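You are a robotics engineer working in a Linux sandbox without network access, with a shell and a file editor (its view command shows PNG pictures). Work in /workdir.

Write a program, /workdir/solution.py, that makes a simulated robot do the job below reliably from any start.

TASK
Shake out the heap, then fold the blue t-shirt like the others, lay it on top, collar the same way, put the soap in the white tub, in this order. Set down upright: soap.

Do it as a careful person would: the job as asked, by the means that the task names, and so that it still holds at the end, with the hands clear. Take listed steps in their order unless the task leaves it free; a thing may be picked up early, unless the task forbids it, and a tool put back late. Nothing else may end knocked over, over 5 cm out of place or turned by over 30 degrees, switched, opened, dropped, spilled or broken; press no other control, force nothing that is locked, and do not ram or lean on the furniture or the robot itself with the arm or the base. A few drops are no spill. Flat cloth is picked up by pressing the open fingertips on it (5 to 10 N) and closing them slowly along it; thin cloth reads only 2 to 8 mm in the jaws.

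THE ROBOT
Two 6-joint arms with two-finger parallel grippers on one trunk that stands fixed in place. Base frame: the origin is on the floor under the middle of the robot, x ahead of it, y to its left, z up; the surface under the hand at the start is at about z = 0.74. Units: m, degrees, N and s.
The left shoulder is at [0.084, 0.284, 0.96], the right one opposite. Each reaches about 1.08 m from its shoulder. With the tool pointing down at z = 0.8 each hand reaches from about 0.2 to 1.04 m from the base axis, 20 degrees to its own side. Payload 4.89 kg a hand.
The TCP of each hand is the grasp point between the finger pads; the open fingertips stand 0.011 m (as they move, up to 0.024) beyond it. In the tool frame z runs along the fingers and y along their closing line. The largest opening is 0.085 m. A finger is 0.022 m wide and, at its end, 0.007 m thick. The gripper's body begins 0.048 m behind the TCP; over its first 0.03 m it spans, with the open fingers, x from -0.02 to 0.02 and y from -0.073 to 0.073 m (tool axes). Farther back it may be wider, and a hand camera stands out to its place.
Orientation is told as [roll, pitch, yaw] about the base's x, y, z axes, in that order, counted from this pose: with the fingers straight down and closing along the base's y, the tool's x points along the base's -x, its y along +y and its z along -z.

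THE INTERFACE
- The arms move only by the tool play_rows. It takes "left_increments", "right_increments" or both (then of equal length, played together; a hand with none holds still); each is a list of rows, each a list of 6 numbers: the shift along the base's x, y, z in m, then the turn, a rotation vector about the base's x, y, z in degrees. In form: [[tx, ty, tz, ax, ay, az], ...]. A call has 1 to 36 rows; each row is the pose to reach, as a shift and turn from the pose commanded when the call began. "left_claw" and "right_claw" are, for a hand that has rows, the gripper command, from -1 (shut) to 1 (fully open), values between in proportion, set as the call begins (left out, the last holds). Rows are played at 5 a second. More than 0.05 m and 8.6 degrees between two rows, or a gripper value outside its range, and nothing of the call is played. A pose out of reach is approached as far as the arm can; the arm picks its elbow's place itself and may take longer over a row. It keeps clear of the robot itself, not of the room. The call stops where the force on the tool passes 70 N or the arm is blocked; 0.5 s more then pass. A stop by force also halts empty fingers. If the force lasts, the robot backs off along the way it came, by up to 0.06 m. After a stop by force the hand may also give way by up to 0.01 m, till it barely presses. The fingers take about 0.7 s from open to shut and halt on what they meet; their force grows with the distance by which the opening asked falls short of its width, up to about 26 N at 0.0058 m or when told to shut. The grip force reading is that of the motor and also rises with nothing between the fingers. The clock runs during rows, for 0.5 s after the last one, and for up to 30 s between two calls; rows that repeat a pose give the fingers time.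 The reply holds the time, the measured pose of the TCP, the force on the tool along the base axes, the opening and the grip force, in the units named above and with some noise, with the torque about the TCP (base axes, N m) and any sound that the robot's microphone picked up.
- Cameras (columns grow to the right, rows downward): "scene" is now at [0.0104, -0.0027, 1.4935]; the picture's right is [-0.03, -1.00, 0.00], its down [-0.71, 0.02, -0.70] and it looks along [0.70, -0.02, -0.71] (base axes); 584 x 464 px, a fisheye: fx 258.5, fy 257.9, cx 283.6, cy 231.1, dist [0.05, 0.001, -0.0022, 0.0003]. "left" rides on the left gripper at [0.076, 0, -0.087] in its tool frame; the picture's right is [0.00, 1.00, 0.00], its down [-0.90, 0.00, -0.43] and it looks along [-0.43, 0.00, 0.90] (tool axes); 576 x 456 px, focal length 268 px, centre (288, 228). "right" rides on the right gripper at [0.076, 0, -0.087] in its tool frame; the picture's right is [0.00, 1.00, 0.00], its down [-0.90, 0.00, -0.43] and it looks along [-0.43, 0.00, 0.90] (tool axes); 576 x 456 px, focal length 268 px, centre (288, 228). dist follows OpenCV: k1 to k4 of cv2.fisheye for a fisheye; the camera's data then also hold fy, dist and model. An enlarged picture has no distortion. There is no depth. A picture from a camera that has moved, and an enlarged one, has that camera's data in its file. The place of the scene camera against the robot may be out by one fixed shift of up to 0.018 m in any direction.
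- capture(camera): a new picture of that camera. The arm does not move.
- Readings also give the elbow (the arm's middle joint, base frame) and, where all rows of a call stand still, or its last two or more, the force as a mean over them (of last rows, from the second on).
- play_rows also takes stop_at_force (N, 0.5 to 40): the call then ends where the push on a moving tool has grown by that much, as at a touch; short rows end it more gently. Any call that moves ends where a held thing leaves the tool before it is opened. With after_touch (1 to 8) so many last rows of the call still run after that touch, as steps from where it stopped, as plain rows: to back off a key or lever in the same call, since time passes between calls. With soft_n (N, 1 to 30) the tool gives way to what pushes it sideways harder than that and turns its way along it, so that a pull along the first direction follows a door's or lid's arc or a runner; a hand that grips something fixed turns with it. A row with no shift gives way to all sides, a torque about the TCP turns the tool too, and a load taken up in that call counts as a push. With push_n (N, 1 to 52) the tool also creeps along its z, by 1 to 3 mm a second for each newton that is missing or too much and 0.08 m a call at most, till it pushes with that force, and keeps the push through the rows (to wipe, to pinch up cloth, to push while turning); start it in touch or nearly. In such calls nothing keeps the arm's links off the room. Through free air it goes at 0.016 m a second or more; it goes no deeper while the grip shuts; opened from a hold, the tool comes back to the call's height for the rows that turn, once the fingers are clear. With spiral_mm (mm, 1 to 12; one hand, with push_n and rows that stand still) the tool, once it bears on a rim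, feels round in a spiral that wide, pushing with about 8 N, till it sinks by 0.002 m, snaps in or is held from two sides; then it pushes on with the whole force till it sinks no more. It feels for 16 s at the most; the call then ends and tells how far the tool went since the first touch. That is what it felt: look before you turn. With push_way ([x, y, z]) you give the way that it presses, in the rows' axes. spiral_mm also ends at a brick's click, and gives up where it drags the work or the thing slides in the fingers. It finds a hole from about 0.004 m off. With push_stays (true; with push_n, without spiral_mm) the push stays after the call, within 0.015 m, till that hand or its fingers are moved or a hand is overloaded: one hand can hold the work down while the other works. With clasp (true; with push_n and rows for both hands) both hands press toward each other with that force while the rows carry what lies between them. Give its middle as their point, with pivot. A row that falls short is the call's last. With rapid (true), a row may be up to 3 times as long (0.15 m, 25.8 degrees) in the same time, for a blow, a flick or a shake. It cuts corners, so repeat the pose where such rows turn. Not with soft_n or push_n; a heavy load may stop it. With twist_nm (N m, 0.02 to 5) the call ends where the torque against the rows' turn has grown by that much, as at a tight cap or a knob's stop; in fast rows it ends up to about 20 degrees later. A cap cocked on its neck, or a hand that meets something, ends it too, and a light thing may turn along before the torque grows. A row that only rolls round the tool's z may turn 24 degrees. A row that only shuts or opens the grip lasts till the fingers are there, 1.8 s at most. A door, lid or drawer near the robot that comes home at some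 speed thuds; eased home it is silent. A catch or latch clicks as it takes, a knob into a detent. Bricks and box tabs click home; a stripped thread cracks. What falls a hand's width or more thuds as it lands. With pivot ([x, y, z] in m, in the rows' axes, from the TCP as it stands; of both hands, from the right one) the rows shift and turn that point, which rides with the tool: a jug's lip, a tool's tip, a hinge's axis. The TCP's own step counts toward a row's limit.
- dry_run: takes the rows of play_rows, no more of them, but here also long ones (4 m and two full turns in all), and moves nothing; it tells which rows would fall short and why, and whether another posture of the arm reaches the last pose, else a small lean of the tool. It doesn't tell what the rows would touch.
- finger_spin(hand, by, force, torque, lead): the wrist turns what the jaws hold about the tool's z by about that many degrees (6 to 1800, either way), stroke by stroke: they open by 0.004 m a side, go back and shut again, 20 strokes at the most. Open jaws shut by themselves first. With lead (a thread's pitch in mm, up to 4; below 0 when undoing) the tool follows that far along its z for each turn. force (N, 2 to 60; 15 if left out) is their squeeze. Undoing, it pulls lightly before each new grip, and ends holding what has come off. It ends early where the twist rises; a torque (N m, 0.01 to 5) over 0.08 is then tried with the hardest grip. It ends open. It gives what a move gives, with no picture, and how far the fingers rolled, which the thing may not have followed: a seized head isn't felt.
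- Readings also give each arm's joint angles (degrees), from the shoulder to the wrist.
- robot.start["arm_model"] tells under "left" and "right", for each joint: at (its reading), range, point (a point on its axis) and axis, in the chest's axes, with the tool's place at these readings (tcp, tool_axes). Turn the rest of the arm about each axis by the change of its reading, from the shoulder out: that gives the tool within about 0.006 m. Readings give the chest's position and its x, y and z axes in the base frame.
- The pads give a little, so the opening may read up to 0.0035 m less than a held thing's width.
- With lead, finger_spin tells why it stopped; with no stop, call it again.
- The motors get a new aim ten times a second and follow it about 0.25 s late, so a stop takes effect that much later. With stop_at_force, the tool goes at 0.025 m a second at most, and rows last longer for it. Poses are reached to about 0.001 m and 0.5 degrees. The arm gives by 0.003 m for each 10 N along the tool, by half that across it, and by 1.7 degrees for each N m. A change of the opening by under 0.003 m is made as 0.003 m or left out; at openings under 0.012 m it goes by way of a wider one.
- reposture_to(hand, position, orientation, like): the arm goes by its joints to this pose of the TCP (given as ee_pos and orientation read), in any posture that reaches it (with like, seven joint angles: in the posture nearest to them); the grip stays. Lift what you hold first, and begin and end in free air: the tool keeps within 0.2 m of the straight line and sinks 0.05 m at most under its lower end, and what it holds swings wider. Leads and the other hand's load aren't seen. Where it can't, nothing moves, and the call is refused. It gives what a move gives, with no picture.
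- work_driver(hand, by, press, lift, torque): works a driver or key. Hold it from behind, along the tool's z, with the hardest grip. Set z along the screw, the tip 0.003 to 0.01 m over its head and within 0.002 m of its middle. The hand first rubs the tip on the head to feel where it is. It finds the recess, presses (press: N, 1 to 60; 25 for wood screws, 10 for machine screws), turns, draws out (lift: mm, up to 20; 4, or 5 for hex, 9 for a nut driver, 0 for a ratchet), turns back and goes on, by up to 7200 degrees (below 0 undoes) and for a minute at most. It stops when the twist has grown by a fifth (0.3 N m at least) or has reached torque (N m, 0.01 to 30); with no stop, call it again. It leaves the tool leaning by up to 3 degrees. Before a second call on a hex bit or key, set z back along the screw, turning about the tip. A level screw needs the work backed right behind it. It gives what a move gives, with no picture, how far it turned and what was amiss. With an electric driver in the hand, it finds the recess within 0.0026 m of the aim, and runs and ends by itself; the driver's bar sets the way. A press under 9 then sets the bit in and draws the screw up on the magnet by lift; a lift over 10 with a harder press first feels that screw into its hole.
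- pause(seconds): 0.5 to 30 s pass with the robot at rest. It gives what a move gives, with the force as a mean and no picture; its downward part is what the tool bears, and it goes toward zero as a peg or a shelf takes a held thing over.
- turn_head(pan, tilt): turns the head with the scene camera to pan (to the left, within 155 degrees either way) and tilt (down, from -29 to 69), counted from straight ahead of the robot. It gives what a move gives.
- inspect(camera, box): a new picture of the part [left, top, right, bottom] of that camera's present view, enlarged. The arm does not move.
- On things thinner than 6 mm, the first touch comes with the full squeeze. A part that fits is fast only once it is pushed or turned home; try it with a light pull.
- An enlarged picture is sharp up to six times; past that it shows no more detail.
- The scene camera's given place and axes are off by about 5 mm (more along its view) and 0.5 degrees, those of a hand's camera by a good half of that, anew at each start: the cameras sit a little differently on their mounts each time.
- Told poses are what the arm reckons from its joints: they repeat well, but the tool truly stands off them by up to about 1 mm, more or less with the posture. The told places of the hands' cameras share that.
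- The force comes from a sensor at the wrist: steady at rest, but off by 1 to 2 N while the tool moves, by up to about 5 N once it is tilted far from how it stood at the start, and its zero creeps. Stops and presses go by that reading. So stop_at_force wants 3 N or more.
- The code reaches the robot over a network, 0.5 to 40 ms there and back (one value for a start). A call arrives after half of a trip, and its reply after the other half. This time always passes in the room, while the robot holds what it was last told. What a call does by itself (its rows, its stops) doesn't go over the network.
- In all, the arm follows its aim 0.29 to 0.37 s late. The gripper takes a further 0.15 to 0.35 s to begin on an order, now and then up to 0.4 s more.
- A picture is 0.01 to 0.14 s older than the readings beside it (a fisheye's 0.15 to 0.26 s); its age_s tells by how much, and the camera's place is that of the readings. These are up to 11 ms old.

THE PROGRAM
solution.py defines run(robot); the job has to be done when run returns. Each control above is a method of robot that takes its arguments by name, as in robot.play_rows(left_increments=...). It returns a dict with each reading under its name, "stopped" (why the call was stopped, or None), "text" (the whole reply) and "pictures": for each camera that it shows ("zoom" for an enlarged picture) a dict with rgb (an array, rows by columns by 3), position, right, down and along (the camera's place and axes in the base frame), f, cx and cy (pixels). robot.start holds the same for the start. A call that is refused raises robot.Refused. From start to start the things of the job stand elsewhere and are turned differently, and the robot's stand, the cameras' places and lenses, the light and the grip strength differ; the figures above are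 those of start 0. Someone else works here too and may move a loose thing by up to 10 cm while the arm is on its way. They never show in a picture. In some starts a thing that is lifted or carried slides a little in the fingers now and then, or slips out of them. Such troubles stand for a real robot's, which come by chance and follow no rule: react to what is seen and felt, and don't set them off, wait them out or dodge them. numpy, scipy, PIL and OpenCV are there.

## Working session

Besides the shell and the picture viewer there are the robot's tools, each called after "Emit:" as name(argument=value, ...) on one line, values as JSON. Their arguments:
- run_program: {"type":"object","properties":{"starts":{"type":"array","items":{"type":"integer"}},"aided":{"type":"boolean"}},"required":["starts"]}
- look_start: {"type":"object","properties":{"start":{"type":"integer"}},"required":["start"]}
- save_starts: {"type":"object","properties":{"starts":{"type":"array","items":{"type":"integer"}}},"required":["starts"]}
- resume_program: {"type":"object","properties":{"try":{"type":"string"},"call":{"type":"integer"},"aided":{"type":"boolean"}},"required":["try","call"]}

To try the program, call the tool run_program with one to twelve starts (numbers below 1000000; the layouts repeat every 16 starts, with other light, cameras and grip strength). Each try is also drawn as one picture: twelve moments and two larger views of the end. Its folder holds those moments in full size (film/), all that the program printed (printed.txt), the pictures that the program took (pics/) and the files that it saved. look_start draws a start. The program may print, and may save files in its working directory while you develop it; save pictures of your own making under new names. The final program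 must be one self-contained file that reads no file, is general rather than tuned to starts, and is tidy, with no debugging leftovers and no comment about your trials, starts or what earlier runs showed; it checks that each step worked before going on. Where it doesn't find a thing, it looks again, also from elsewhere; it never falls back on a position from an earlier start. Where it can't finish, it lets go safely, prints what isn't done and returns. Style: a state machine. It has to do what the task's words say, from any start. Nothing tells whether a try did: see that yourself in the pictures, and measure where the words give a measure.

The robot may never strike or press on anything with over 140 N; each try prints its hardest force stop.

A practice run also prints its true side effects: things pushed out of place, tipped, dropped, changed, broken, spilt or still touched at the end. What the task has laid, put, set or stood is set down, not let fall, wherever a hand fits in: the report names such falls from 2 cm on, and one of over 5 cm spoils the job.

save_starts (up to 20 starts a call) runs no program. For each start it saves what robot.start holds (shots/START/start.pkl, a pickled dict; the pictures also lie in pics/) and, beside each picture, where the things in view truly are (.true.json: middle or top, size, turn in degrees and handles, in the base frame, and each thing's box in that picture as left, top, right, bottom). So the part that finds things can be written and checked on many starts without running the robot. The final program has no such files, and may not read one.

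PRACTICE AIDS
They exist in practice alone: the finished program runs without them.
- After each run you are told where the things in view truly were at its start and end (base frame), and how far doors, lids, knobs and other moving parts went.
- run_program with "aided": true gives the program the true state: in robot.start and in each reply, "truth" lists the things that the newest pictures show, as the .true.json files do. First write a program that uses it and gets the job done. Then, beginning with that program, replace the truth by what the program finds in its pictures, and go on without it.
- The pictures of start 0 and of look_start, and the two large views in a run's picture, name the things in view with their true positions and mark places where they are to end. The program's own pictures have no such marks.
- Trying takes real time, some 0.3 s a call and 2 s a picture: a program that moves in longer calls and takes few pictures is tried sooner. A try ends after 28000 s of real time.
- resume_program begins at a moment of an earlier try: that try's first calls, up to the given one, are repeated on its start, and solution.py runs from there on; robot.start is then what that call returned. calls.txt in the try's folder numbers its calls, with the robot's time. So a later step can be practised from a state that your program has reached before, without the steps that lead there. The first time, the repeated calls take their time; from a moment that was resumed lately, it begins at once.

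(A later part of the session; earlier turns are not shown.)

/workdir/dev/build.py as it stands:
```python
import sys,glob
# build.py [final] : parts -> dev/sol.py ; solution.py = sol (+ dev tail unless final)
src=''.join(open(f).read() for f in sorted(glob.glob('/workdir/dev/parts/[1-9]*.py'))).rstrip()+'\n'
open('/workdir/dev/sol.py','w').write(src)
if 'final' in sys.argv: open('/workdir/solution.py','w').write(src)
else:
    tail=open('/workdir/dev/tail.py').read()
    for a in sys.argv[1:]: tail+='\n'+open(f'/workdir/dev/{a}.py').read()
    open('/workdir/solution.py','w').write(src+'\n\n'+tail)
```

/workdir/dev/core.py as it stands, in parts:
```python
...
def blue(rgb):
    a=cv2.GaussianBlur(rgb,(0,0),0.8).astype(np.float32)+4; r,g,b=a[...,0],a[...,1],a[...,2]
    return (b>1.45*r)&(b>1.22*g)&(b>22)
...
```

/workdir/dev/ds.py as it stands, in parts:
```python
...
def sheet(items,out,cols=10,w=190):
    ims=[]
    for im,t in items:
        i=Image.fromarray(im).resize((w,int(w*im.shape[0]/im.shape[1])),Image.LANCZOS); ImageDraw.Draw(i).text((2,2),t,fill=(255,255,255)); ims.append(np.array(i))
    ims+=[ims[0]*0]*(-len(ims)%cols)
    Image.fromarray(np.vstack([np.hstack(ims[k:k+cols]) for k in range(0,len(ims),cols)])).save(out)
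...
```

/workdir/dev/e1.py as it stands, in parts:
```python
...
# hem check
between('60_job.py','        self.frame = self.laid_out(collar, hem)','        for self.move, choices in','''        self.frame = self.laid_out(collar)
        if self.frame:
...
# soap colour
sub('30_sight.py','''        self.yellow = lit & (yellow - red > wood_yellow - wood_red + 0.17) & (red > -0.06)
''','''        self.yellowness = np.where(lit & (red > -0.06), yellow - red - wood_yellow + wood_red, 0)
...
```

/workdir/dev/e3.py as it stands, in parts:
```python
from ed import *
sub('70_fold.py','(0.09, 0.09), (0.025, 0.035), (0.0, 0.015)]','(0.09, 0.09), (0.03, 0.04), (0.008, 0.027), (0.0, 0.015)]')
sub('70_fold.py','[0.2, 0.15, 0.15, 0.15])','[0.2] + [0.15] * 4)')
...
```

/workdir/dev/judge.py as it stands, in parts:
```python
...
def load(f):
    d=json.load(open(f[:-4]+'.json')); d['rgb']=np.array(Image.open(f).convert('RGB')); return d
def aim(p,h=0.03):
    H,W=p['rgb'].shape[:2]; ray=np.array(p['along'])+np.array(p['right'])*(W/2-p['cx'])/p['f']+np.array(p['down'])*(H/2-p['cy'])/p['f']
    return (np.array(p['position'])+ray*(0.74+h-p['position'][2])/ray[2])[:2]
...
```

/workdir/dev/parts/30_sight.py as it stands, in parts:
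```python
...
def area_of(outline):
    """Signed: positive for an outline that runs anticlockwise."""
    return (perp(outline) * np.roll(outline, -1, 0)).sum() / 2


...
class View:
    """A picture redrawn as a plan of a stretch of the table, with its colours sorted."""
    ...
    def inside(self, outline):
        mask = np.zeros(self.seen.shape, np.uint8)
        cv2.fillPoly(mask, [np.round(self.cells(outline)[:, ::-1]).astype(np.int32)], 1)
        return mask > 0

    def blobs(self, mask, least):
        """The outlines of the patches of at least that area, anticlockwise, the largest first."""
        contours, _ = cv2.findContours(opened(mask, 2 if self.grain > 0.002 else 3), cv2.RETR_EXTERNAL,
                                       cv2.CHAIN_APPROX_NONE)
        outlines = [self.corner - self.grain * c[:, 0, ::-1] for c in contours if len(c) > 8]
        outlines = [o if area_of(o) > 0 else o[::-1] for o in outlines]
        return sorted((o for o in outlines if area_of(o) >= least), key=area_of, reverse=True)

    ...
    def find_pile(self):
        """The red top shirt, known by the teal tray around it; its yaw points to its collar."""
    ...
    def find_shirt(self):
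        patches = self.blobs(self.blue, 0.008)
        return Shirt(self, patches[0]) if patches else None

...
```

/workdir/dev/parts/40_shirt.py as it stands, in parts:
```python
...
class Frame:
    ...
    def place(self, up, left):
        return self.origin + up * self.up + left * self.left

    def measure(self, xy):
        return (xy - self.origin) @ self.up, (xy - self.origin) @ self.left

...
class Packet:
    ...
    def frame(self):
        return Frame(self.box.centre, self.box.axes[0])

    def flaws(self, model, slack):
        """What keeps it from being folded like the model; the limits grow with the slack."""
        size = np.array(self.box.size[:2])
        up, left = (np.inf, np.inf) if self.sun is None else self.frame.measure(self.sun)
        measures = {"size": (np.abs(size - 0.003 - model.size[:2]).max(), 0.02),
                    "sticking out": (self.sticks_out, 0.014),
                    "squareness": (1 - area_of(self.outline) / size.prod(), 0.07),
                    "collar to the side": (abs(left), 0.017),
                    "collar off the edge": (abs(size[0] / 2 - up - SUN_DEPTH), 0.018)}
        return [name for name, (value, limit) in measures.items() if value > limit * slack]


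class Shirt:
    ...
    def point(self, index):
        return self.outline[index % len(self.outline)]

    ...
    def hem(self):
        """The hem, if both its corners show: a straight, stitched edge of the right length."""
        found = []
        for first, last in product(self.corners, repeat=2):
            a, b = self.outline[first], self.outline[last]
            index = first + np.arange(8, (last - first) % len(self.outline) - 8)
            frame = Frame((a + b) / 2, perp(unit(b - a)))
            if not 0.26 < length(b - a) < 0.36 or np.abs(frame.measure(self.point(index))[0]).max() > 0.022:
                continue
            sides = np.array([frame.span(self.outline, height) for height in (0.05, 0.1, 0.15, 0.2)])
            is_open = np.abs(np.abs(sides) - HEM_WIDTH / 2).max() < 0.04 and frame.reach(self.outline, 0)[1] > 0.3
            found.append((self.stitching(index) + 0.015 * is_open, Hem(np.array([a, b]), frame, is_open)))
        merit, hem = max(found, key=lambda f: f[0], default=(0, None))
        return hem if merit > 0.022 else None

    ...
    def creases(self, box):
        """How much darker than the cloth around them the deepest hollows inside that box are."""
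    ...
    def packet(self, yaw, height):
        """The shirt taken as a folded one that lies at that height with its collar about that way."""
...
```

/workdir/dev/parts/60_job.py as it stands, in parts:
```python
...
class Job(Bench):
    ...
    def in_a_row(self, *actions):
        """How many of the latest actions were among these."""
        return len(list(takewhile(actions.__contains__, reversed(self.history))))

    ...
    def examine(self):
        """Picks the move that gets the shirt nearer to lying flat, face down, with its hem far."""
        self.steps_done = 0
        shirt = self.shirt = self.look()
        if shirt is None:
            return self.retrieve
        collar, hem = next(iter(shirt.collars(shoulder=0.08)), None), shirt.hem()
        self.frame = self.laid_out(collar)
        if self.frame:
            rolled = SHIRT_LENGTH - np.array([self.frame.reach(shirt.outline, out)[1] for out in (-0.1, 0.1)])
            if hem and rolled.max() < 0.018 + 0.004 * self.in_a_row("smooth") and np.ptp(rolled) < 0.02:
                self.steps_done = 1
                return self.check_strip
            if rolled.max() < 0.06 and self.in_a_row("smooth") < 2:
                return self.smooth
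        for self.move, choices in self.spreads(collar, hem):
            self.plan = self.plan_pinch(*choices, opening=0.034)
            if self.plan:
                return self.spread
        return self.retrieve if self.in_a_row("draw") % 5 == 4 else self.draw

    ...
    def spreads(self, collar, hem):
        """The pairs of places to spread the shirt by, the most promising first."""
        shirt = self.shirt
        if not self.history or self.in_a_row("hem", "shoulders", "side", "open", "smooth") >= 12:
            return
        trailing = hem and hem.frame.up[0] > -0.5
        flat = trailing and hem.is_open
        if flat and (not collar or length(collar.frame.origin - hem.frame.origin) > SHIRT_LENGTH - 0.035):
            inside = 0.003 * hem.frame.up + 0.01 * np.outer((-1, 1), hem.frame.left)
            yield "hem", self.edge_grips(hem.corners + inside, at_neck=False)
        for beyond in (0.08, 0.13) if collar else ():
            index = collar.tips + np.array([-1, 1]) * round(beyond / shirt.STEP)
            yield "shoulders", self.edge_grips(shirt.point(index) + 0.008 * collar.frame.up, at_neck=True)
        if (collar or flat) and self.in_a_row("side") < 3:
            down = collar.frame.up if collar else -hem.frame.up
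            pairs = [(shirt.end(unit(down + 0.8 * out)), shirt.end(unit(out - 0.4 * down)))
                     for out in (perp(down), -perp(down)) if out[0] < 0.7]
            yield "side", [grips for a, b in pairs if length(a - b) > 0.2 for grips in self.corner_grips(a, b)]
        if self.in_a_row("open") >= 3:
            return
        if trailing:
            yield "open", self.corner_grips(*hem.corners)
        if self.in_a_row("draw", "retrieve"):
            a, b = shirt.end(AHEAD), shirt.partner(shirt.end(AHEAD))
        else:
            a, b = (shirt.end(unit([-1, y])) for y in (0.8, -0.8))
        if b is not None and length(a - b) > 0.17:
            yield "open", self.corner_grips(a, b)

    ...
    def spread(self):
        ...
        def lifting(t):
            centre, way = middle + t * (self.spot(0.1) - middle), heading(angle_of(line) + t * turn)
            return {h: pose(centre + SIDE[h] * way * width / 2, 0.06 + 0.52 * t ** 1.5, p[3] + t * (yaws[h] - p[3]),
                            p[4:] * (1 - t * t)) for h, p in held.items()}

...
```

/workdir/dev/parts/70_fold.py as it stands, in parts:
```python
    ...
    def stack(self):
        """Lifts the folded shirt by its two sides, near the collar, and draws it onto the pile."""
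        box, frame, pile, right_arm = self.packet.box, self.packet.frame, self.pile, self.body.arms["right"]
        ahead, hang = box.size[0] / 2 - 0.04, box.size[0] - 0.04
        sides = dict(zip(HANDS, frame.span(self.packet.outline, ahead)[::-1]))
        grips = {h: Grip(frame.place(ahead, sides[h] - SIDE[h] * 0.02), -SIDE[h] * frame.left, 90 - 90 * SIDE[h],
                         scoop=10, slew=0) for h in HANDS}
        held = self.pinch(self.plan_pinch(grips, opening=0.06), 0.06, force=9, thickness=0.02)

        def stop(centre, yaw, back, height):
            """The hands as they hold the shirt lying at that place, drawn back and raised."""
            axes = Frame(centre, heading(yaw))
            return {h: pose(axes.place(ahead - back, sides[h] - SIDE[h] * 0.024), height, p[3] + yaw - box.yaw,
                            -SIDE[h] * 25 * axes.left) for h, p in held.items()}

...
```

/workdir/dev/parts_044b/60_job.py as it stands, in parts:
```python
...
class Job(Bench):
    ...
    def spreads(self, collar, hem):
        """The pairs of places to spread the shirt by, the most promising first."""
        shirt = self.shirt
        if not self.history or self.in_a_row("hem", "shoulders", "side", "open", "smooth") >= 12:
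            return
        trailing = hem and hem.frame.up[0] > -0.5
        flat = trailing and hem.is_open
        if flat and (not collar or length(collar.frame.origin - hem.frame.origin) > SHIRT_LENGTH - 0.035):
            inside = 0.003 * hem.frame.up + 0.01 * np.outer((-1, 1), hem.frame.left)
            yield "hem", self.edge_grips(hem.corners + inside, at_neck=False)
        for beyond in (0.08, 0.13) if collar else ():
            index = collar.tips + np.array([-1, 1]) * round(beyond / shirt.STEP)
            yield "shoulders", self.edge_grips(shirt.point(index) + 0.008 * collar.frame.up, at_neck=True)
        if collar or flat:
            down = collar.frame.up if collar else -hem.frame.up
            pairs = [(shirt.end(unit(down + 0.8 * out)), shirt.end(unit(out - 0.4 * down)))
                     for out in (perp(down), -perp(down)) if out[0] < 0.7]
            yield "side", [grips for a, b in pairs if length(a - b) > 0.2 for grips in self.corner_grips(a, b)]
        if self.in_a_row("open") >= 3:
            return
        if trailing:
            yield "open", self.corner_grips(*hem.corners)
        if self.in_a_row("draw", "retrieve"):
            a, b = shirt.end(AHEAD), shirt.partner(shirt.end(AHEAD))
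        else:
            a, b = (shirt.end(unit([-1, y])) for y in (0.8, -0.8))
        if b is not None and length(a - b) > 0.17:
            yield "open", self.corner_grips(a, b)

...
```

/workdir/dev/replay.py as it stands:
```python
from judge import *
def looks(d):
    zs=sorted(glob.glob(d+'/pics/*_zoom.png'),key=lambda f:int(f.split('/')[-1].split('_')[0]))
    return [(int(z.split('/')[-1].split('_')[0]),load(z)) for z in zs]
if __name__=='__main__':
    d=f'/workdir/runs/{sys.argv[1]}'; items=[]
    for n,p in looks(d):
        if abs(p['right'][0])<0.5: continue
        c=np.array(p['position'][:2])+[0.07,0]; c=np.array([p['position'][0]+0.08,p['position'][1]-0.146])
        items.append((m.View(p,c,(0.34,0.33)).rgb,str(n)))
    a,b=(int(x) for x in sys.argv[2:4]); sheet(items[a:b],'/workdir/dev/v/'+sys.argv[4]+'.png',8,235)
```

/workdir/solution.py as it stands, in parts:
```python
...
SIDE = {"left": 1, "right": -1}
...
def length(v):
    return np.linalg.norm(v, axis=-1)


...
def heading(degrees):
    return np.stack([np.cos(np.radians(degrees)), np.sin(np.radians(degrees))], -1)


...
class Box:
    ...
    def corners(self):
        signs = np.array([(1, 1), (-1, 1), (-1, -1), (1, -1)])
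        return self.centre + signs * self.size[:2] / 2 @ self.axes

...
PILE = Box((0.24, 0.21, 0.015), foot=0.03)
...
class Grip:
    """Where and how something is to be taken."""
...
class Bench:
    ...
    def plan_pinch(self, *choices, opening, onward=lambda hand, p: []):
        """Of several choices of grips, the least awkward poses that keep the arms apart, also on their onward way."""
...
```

```bash
cd /workdir/dev; cp -r parts parts_049; cp /workdir/solution.py solution_049.py; python3 - <<'E'
def sub(f,a,b):
    p='/workdir/dev/parts/'+f; s=open(p).read(); assert s.count(a)==1,(f,a,s.count(a)); open(p,'w').write(s.replace(a,b))
sub('40_shirt.py','''            if not 0.26 < length(b - a) < 0.36 or np.abs(frame.measure(self.point(index))[0]).max() > 0.022:
                continue
''','''            bow = frame.measure(self.point(index))[0]
            if not 0.26 < length(b - a) < 0.37 or bow.max() > 0.022 or bow.min() < -0.035:
                continue
''')
sub('40_shirt.py','"""The hem, if both its corners show: a straight, stitched edge of the right length."""','"""The hem, if both its corners show: a nearly straight, stitched edge of the right length."""')
sub('60_job.py','''            self.plan = self.plan_pinch(*choices, opening=0.034)
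''','''            self.plan = self.in_a_row(self.move) < 3 and self.plan_pinch(*choices, opening=0.034)
''')
sub('60_job.py','        if (collar or flat) and self.in_a_row("side") < 3:\n','        if collar or flat:\n')
sub('60_job.py','''        if self.in_a_row("open") >= 3:
            return
''','')
sub('60_job.py','0.06 + 0.52 * t ** 1.5','0.1 + 0.48 * t ** 1.5')
sub('30_sight.py','''        patches = self.blobs(self.blue, 0.008)
''','''        patches = [outline for outline in self.blobs(self.blue, 0.008) if self.blue[self.inside(outline)].mean() > 0.55]
''')
sub('70_fold.py','''        grips = {h: Grip(frame.place(ahead, sides[h] - SIDE[h] * 0.02), -SIDE[h] * frame.left, 90 - 90 * SIDE[h],
''','''        across = heading(min(box.yaw, 9) + 90)
        grips = {h: Grip(frame.place(ahead, sides[h] - SIDE[h] * 0.02), -SIDE[h] * across, 90 - 90 * SIDE[h],
''')
E
python3 build.py final; cat > t_cr.py <<'E'
from replay import *
for d in sorted(glob.glob('/workdir/runs/049_start*'))+sorted(glob.glob('/workdir/runs/044_start*'))+sorted(glob.glob('/workdir/runs/036_start*')):
    out=[]; pile=None
    for n,p in looks(d):
        if abs(p['right'][0])<0.5: continue
        c=aim(p); v=m.View(p,c,(0.25,0.25),m.PILE.foot,0.002); pl=v.find_pile()
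        if pl: pile=m.View(p,c,(0.25,0.25),m.PILE.foot,0.001).find_pile() or pile; continue
        onpile=pile is not None and m.length(c-pile.centre)<0.13
        v=m.View(p,pile.centre,(0.25,0.25),0.051,0.001) if onpile else m.View(p,np.array([p['position'][0]+0.08,p['position'][1]-0.146]),(0.34,0.33))
        if not onpile and not 0.04<v.blue.sum()*v.grain**2+0.007<0.058: continue
        s=v.find_shirt()
        if s is None: continue
        k=s.packet(pile.yaw if onpile else 0,0.051 if onpile else 0.012)
        if not onpile and (k.sun is None or max(k.box.size[:2])>0.27 or m.area_of(k.outline)/np.prod(k.box.size[:2])<0.88): continue
        u,l=k.frame.measure(k.outline)
        out.append('%s%d cr %.3f w %.3f/%.3f l %.3f/%.3f%s'%('PILE' if onpile else 'pk',n,s.creases(k.box),k.box.size[1],np.ptp(l),k.box.size[0],np.ptp(u),' '+'+'.join(k.flaws(pile,1.0 if onpile else 1.15)) if k.flaws(pile,1.0 if onpile else 1.15) else ''))
    print(d.split('start')[1],' | '.join(out),flush=True)
E
timeout 570 python3 t_cr.py
```

```text
1000 pk200 cr 0.095 w 0.204/0.207 l 0.223/0.232 | PILE216 cr 0.068 w 0.209/0.217 l 0.232/0.239
1001 pk321 cr 0.083 w 0.201/0.213 l 0.231/0.238 | pk444 cr 0.132 w 0.198/0.203 l 0.226/0.234 | PILE458 cr 0.094 w 0.204/0.210 l 0.231/0.238
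1002 pk231 cr 0.095 w 0.205/0.208 l 0.225/0.231 | PILE246 cr 0.061 w 0.211/0.224 l 0.229/0.236
1003 pk157 cr 0.078 w 0.212/0.219 l 0.226/0.244 sticking out+collar off the edge | pk381 cr 0.097 w 0.211/0.218 l 0.233/0.240 | PILE396 cr 0.085 w 0.222/0.229 l 0.236/0.242Traceback (most recent call last):
  File "/workdir/dev/t_cr.py", line 16, in <module>
    out.append('%s%d cr %.3f w %.3f/%.3f l %.3f/%.3f%s'%('PILE' if onpile else 'pk',n,s.creases(k.box),k.box.size[1],np.ptp(l),k.box.size[0],np.ptp(u),' '+'+'.join(k.flaws(pile,1.0 if onpile else 1.15)) if k.flaws(pile,1.0 if onpile else 1.15) else ''))
                                                                                                                                                                                                              ~~~~~~~^^^^^^^^^^^^^^^^^^^^^^^^^^^^^^
  File "/workdir/dev/sol.py", line 604, in flaws
    measures = {"size": (np.abs(size - 0.003 - model.size[:2]).max(), 0.02),
                                               ^^^^^^^^^^
AttributeError: 'NoneType' object has no attribute 'size'
```

```bash
cd /workdir/dev; sed -i 's/        onpile=pile is not None/        if pile is None: out.append("nopile%d"%n); pile=m.replace(m.PILE,size=(0.234,0.211,0.015),centre=c); continue\n        onpile=pile is not None/' t_cr.py; timeout 570 python3 t_cr.py
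```

```text
1000 pk200 cr 0.095 w 0.204/0.207 l 0.223/0.232 | PILE216 cr 0.068 w 0.209/0.217 l 0.232/0.239
1001 pk321 cr 0.083 w 0.201/0.213 l 0.231/0.238 | pk444 cr 0.132 w 0.198/0.203 l 0.226/0.234 | PILE458 cr 0.094 w 0.204/0.210 l 0.231/0.238
1002 pk231 cr 0.095 w 0.205/0.208 l 0.225/0.231 | PILE246 cr 0.061 w 0.211/0.224 l 0.229/0.236
1003 pk157 cr 0.078 w 0.212/0.219 l 0.226/0.244 sticking out+collar off the edge | pk381 cr 0.097 w 0.211/0.218 l 0.233/0.240 | PILE396 cr 0.085 w 0.222/0.229 l 0.236/0.242
1004 nopile6 | pk157 cr 0.131 w 0.213/0.219 l 0.232/0.238 | PILE175 cr 0.079 w 0.228/0.238 l 0.229/0.237
1005 pk155 cr 0.065 w 0.211/0.214 l 0.229/0.233 | PILE171 cr 0.073 w 0.222/0.224 l 0.233/0.237
1006 pk159 cr 0.269 w 0.210/0.216 l 0.224/0.229 | PILE175 cr 0.168 w 0.216/0.225 l 0.230/0.236 | pk192 cr 0.156 w 0.161/0.206 l 0.259/0.359 size+sticking out+collar to the side+collar off the edge | pk328 cr 0.118 w 0.201/0.204 l 0.224/0.229 | PILE343 cr 0.112 w 0.211/0.216 l 0.230/0.240
1007 pk648 cr 0.085 w 0.208/0.215 l 0.230/0.235 | PILE663 cr 0.068 w 0.212/0.216 l 0.235/0.242
1008 pk211 cr 0.093 w 0.208/0.214 l 0.226/0.230 | PILE226 cr 0.122 w 0.217/0.222 l 0.235/0.239
1009 pk136 cr 0.120 w 0.212/0.215 l 0.225/0.234 | PILE153 cr 0.072 w 0.218/0.224 l 0.232/0.241
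1010 pk225 cr 0.097 w 0.227/0.233 l 0.232/0.239 | PILE240 cr 0.053 w 0.241/0.250 l 0.238/0.244 size | pk384 cr 0.149 w 0.222/0.226 l 0.228/0.236 | PILE399 cr 0.063 w 0.232/0.237 l 0.237/0.247
1011 pk123 cr 0.088 w 0.212/0.219 l 0.229/0.238 | PILE142 cr 0.067 w 0.225/0.233 l 0.234/0.244
400 pk154 cr 0.089 w 0.214/0.220 l 0.230/0.237 | PILE170 cr 0.077 w 0.222/0.224 l 0.236/0.242
401 pk127 cr 0.161 w 0.198/0.211 l 0.224/0.231 | PILE143 cr 0.178 w 0.206/0.226 l 0.232/0.245
403 pk154 cr 0.112 w 0.218/0.221 l 0.231/0.241 | PILE172 cr 0.115 w 0.233/0.235 l 0.232/0.240
404 pk173 cr 0.112 w 0.206/0.213 l 0.232/0.239 | PILE191 cr 0.059 w 0.211/0.222 l 0.216/0.239 size+sticking out | pk411 cr 0.090 w 0.206/0.211 l 0.226/0.231 | PILE425 cr 0.095 w 0.209/0.214 l 0.233/0.241
406 pk135 cr 0.081 w 0.208/0.215 l 0.225/0.231 | PILE152 cr 0.049 w 0.217/0.222 l 0.236/0.242
407 nopile6 | pk494 cr 0.073 w 0.217/0.220 l 0.226/0.231
409 pk147 cr 0.098 w 0.203/0.207 l 0.228/0.231 | PILE163 cr 0.170 w 0.213/0.217 l 0.231/0.242
410 pk359 cr 0.106 w 0.214/0.218 l 0.233/0.236 collar off the edge | pk470 cr 0.120 w 0.214/0.221 l 0.226/0.236 collar to the side | PILE484 cr 0.120 w 0.230/0.242 l 0.233/0.243 collar to the side
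411 pk157 cr 0.070 w 0.204/0.210 l 0.233/0.243 | pk314 cr 0.086 w 0.206/0.209 l 0.225/0.233 | PILE329 cr 0.079 w 0.210/0.226 l 0.236/0.239
412 pk128 cr 0.099 w 0.200/0.204 l 0.220/0.225 | PILE147 cr 0.064 w 0.211/0.217 l 0.229/0.241
414 pk147 cr 0.089 w 0.205/0.213 l 0.227/0.235 | PILE163 cr 0.054 w 0.211/0.218 l 0.236/0.244 | pk315 cr 0.095 w 0.204/0.207 l 0.231/0.238 | PILE330 cr 0.057 w 0.206/0.224 l 0.237/0.244
415 nopile6 | pk339 cr 0.094 w 0.205/0.219 l 0.230/0.241 | PILE354 cr 0.104 w 0.206/0.218 l 0.239/0.248
210 nopile6 | pk137 cr 0.142 w 0.207/0.215 l 0.233/0.239 | PILE153 cr 0.118 w 0.213/0.219 l 0.239/0.247
211 pk134 cr 0.095 w 0.208/0.213 l 0.220/0.231 | PILE153 cr 0.072 w 0.218/0.222 l 0.224/0.239 sticking out | pk274 cr 0.076 w 0.203/0.209 l 0.227/0.233 | PILE291 cr 0.075 w 0.209/0.215 l 0.233/0.241
212 pk203 cr 0.096 w 0.206/0.210 l 0.231/0.236 | PILE217 cr 0.057 w 0.217/0.219 l 0.237/0.246
213 pk151 cr 0.076 w 0.213/0.217 l 0.231/0.236 | PILE166 cr 0.084 w 0.220/0.223 l 0.238/0.250
214 
216 pk155 cr 0.191 w 0.205/0.209 l 0.221/0.229 | PILE170 cr 0.159 w 0.209/0.220 l 0.230/0.236
218 nopile6 | pk124 cr 0.090 w 0.211/0.221 l 0.232/0.239 | PILE139 cr 0.120 w 0.223/0.245 l 0.247/0.259 | pk273 cr 0.071 w 0.212/0.224 l 0.233/0.242 | PILE287 cr 0.083 w 0.215/0.224 l 0.241/0.249
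219 pk182 cr 0.075 w 0.216/0.219 l 0.232/0.240 | PILE197 cr 0.072 w 0.223/0.225 l 0.236/0.240
220 pk171 cr 0.073 w 0.212/0.216 l 0.225/0.234 | PILE189 cr 0.071 w 0.207/0.211 l 0.232/0.241
221 pk156 cr 0.110 w 0.210/0.216 l 0.229/0.239 | PILE171 cr 0.093 w 0.217/0.222 l 0.230/0.236
222 pk160 cr 0.115 w 0.209/0.212 l 0.229/0.238 | PILE175 cr 0.083 w 0.216/0.221 l 0.231/0.238
223 pk152 cr 0.109 w 0.215/0.219 l 0.226/0.239 | PILE167 cr 0.094 w 0.222/0.230 l 0.232/0.241
```

```bash
cd /workdir/dev; python3 - <<'E'
def sub(f,a,b):
    p='/workdir/dev/parts/'+f; s=open(p).read(); assert s.count(a)==1,(f,a,s.count(a)); open(p,'w').write(s.replace(a,b))
sub('40_shirt.py','''                    "sticking out": (self.sticks_out, 0.014),
''','''                    "size over all": ((np.ptp(self.frame.measure(self.outline), axis=1) - model.size[:2]).max(), 0.029),
                    "sticking out": (self.sticks_out, 0.014),
''')
E
python3 build.py final; awk 'length>120{print FILENAME": "FNR}' /workdir/solution.py; cat > t_diff.py <<'E'
from replay import *
import solution_049 as old
from multiprocessing import Pool
def one(a):
    d,n=a; p=load(f'{d}/pics/{n:03d}_zoom.png')
    if abs(p['right'][0])<0.5: return
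    c=np.array([p['position'][0]+0.08,p['position'][1]-0.146])
    if c[1]>0.27: return
    r=[]
    for M in (old,m):
        s=M.View(p,c,(0.34,0.33)).find_shirt(); h=s and s.hem()
        r.append((bool(s),h and (h.corners.round(2).tolist(),bool(h.is_open))))
    if r[0]==r[1]: return 0
    im=M.View(p,c,(0.34,0.33)); I=im.rgb.copy()
    for (ok,h),col,w in zip(r,((255,0,0),(0,255,0)),(9,4)):
        if h: cv2.line(I,px(im,h[0][0]),px(im,h[0][1]),col,w)
    return I,'%s:%d %s %s'%(d.split('start')[1],n,r[1][0],r[1][1] and r[1][1][1])
if __name__=='__main__':
    A=[(d,int(z.split('/')[-1].split('_')[0])) for r in ('049','044') for d in sorted(glob.glob(f'/workdir/runs/{r}_start*')) for z in sorted(glob.glob(d+'/pics/*_zoom.png'))]
    with Pool(2) as P: R=P.map(one,A)
    print(len(A),sum(r==0 for r in R if not isinstance(r,tuple))); sheet([r for r in R if r],'/workdir/dev/v/a.png',8,235)
E
timeout 570 python3 t_diff.py
```

```text
642 442
```

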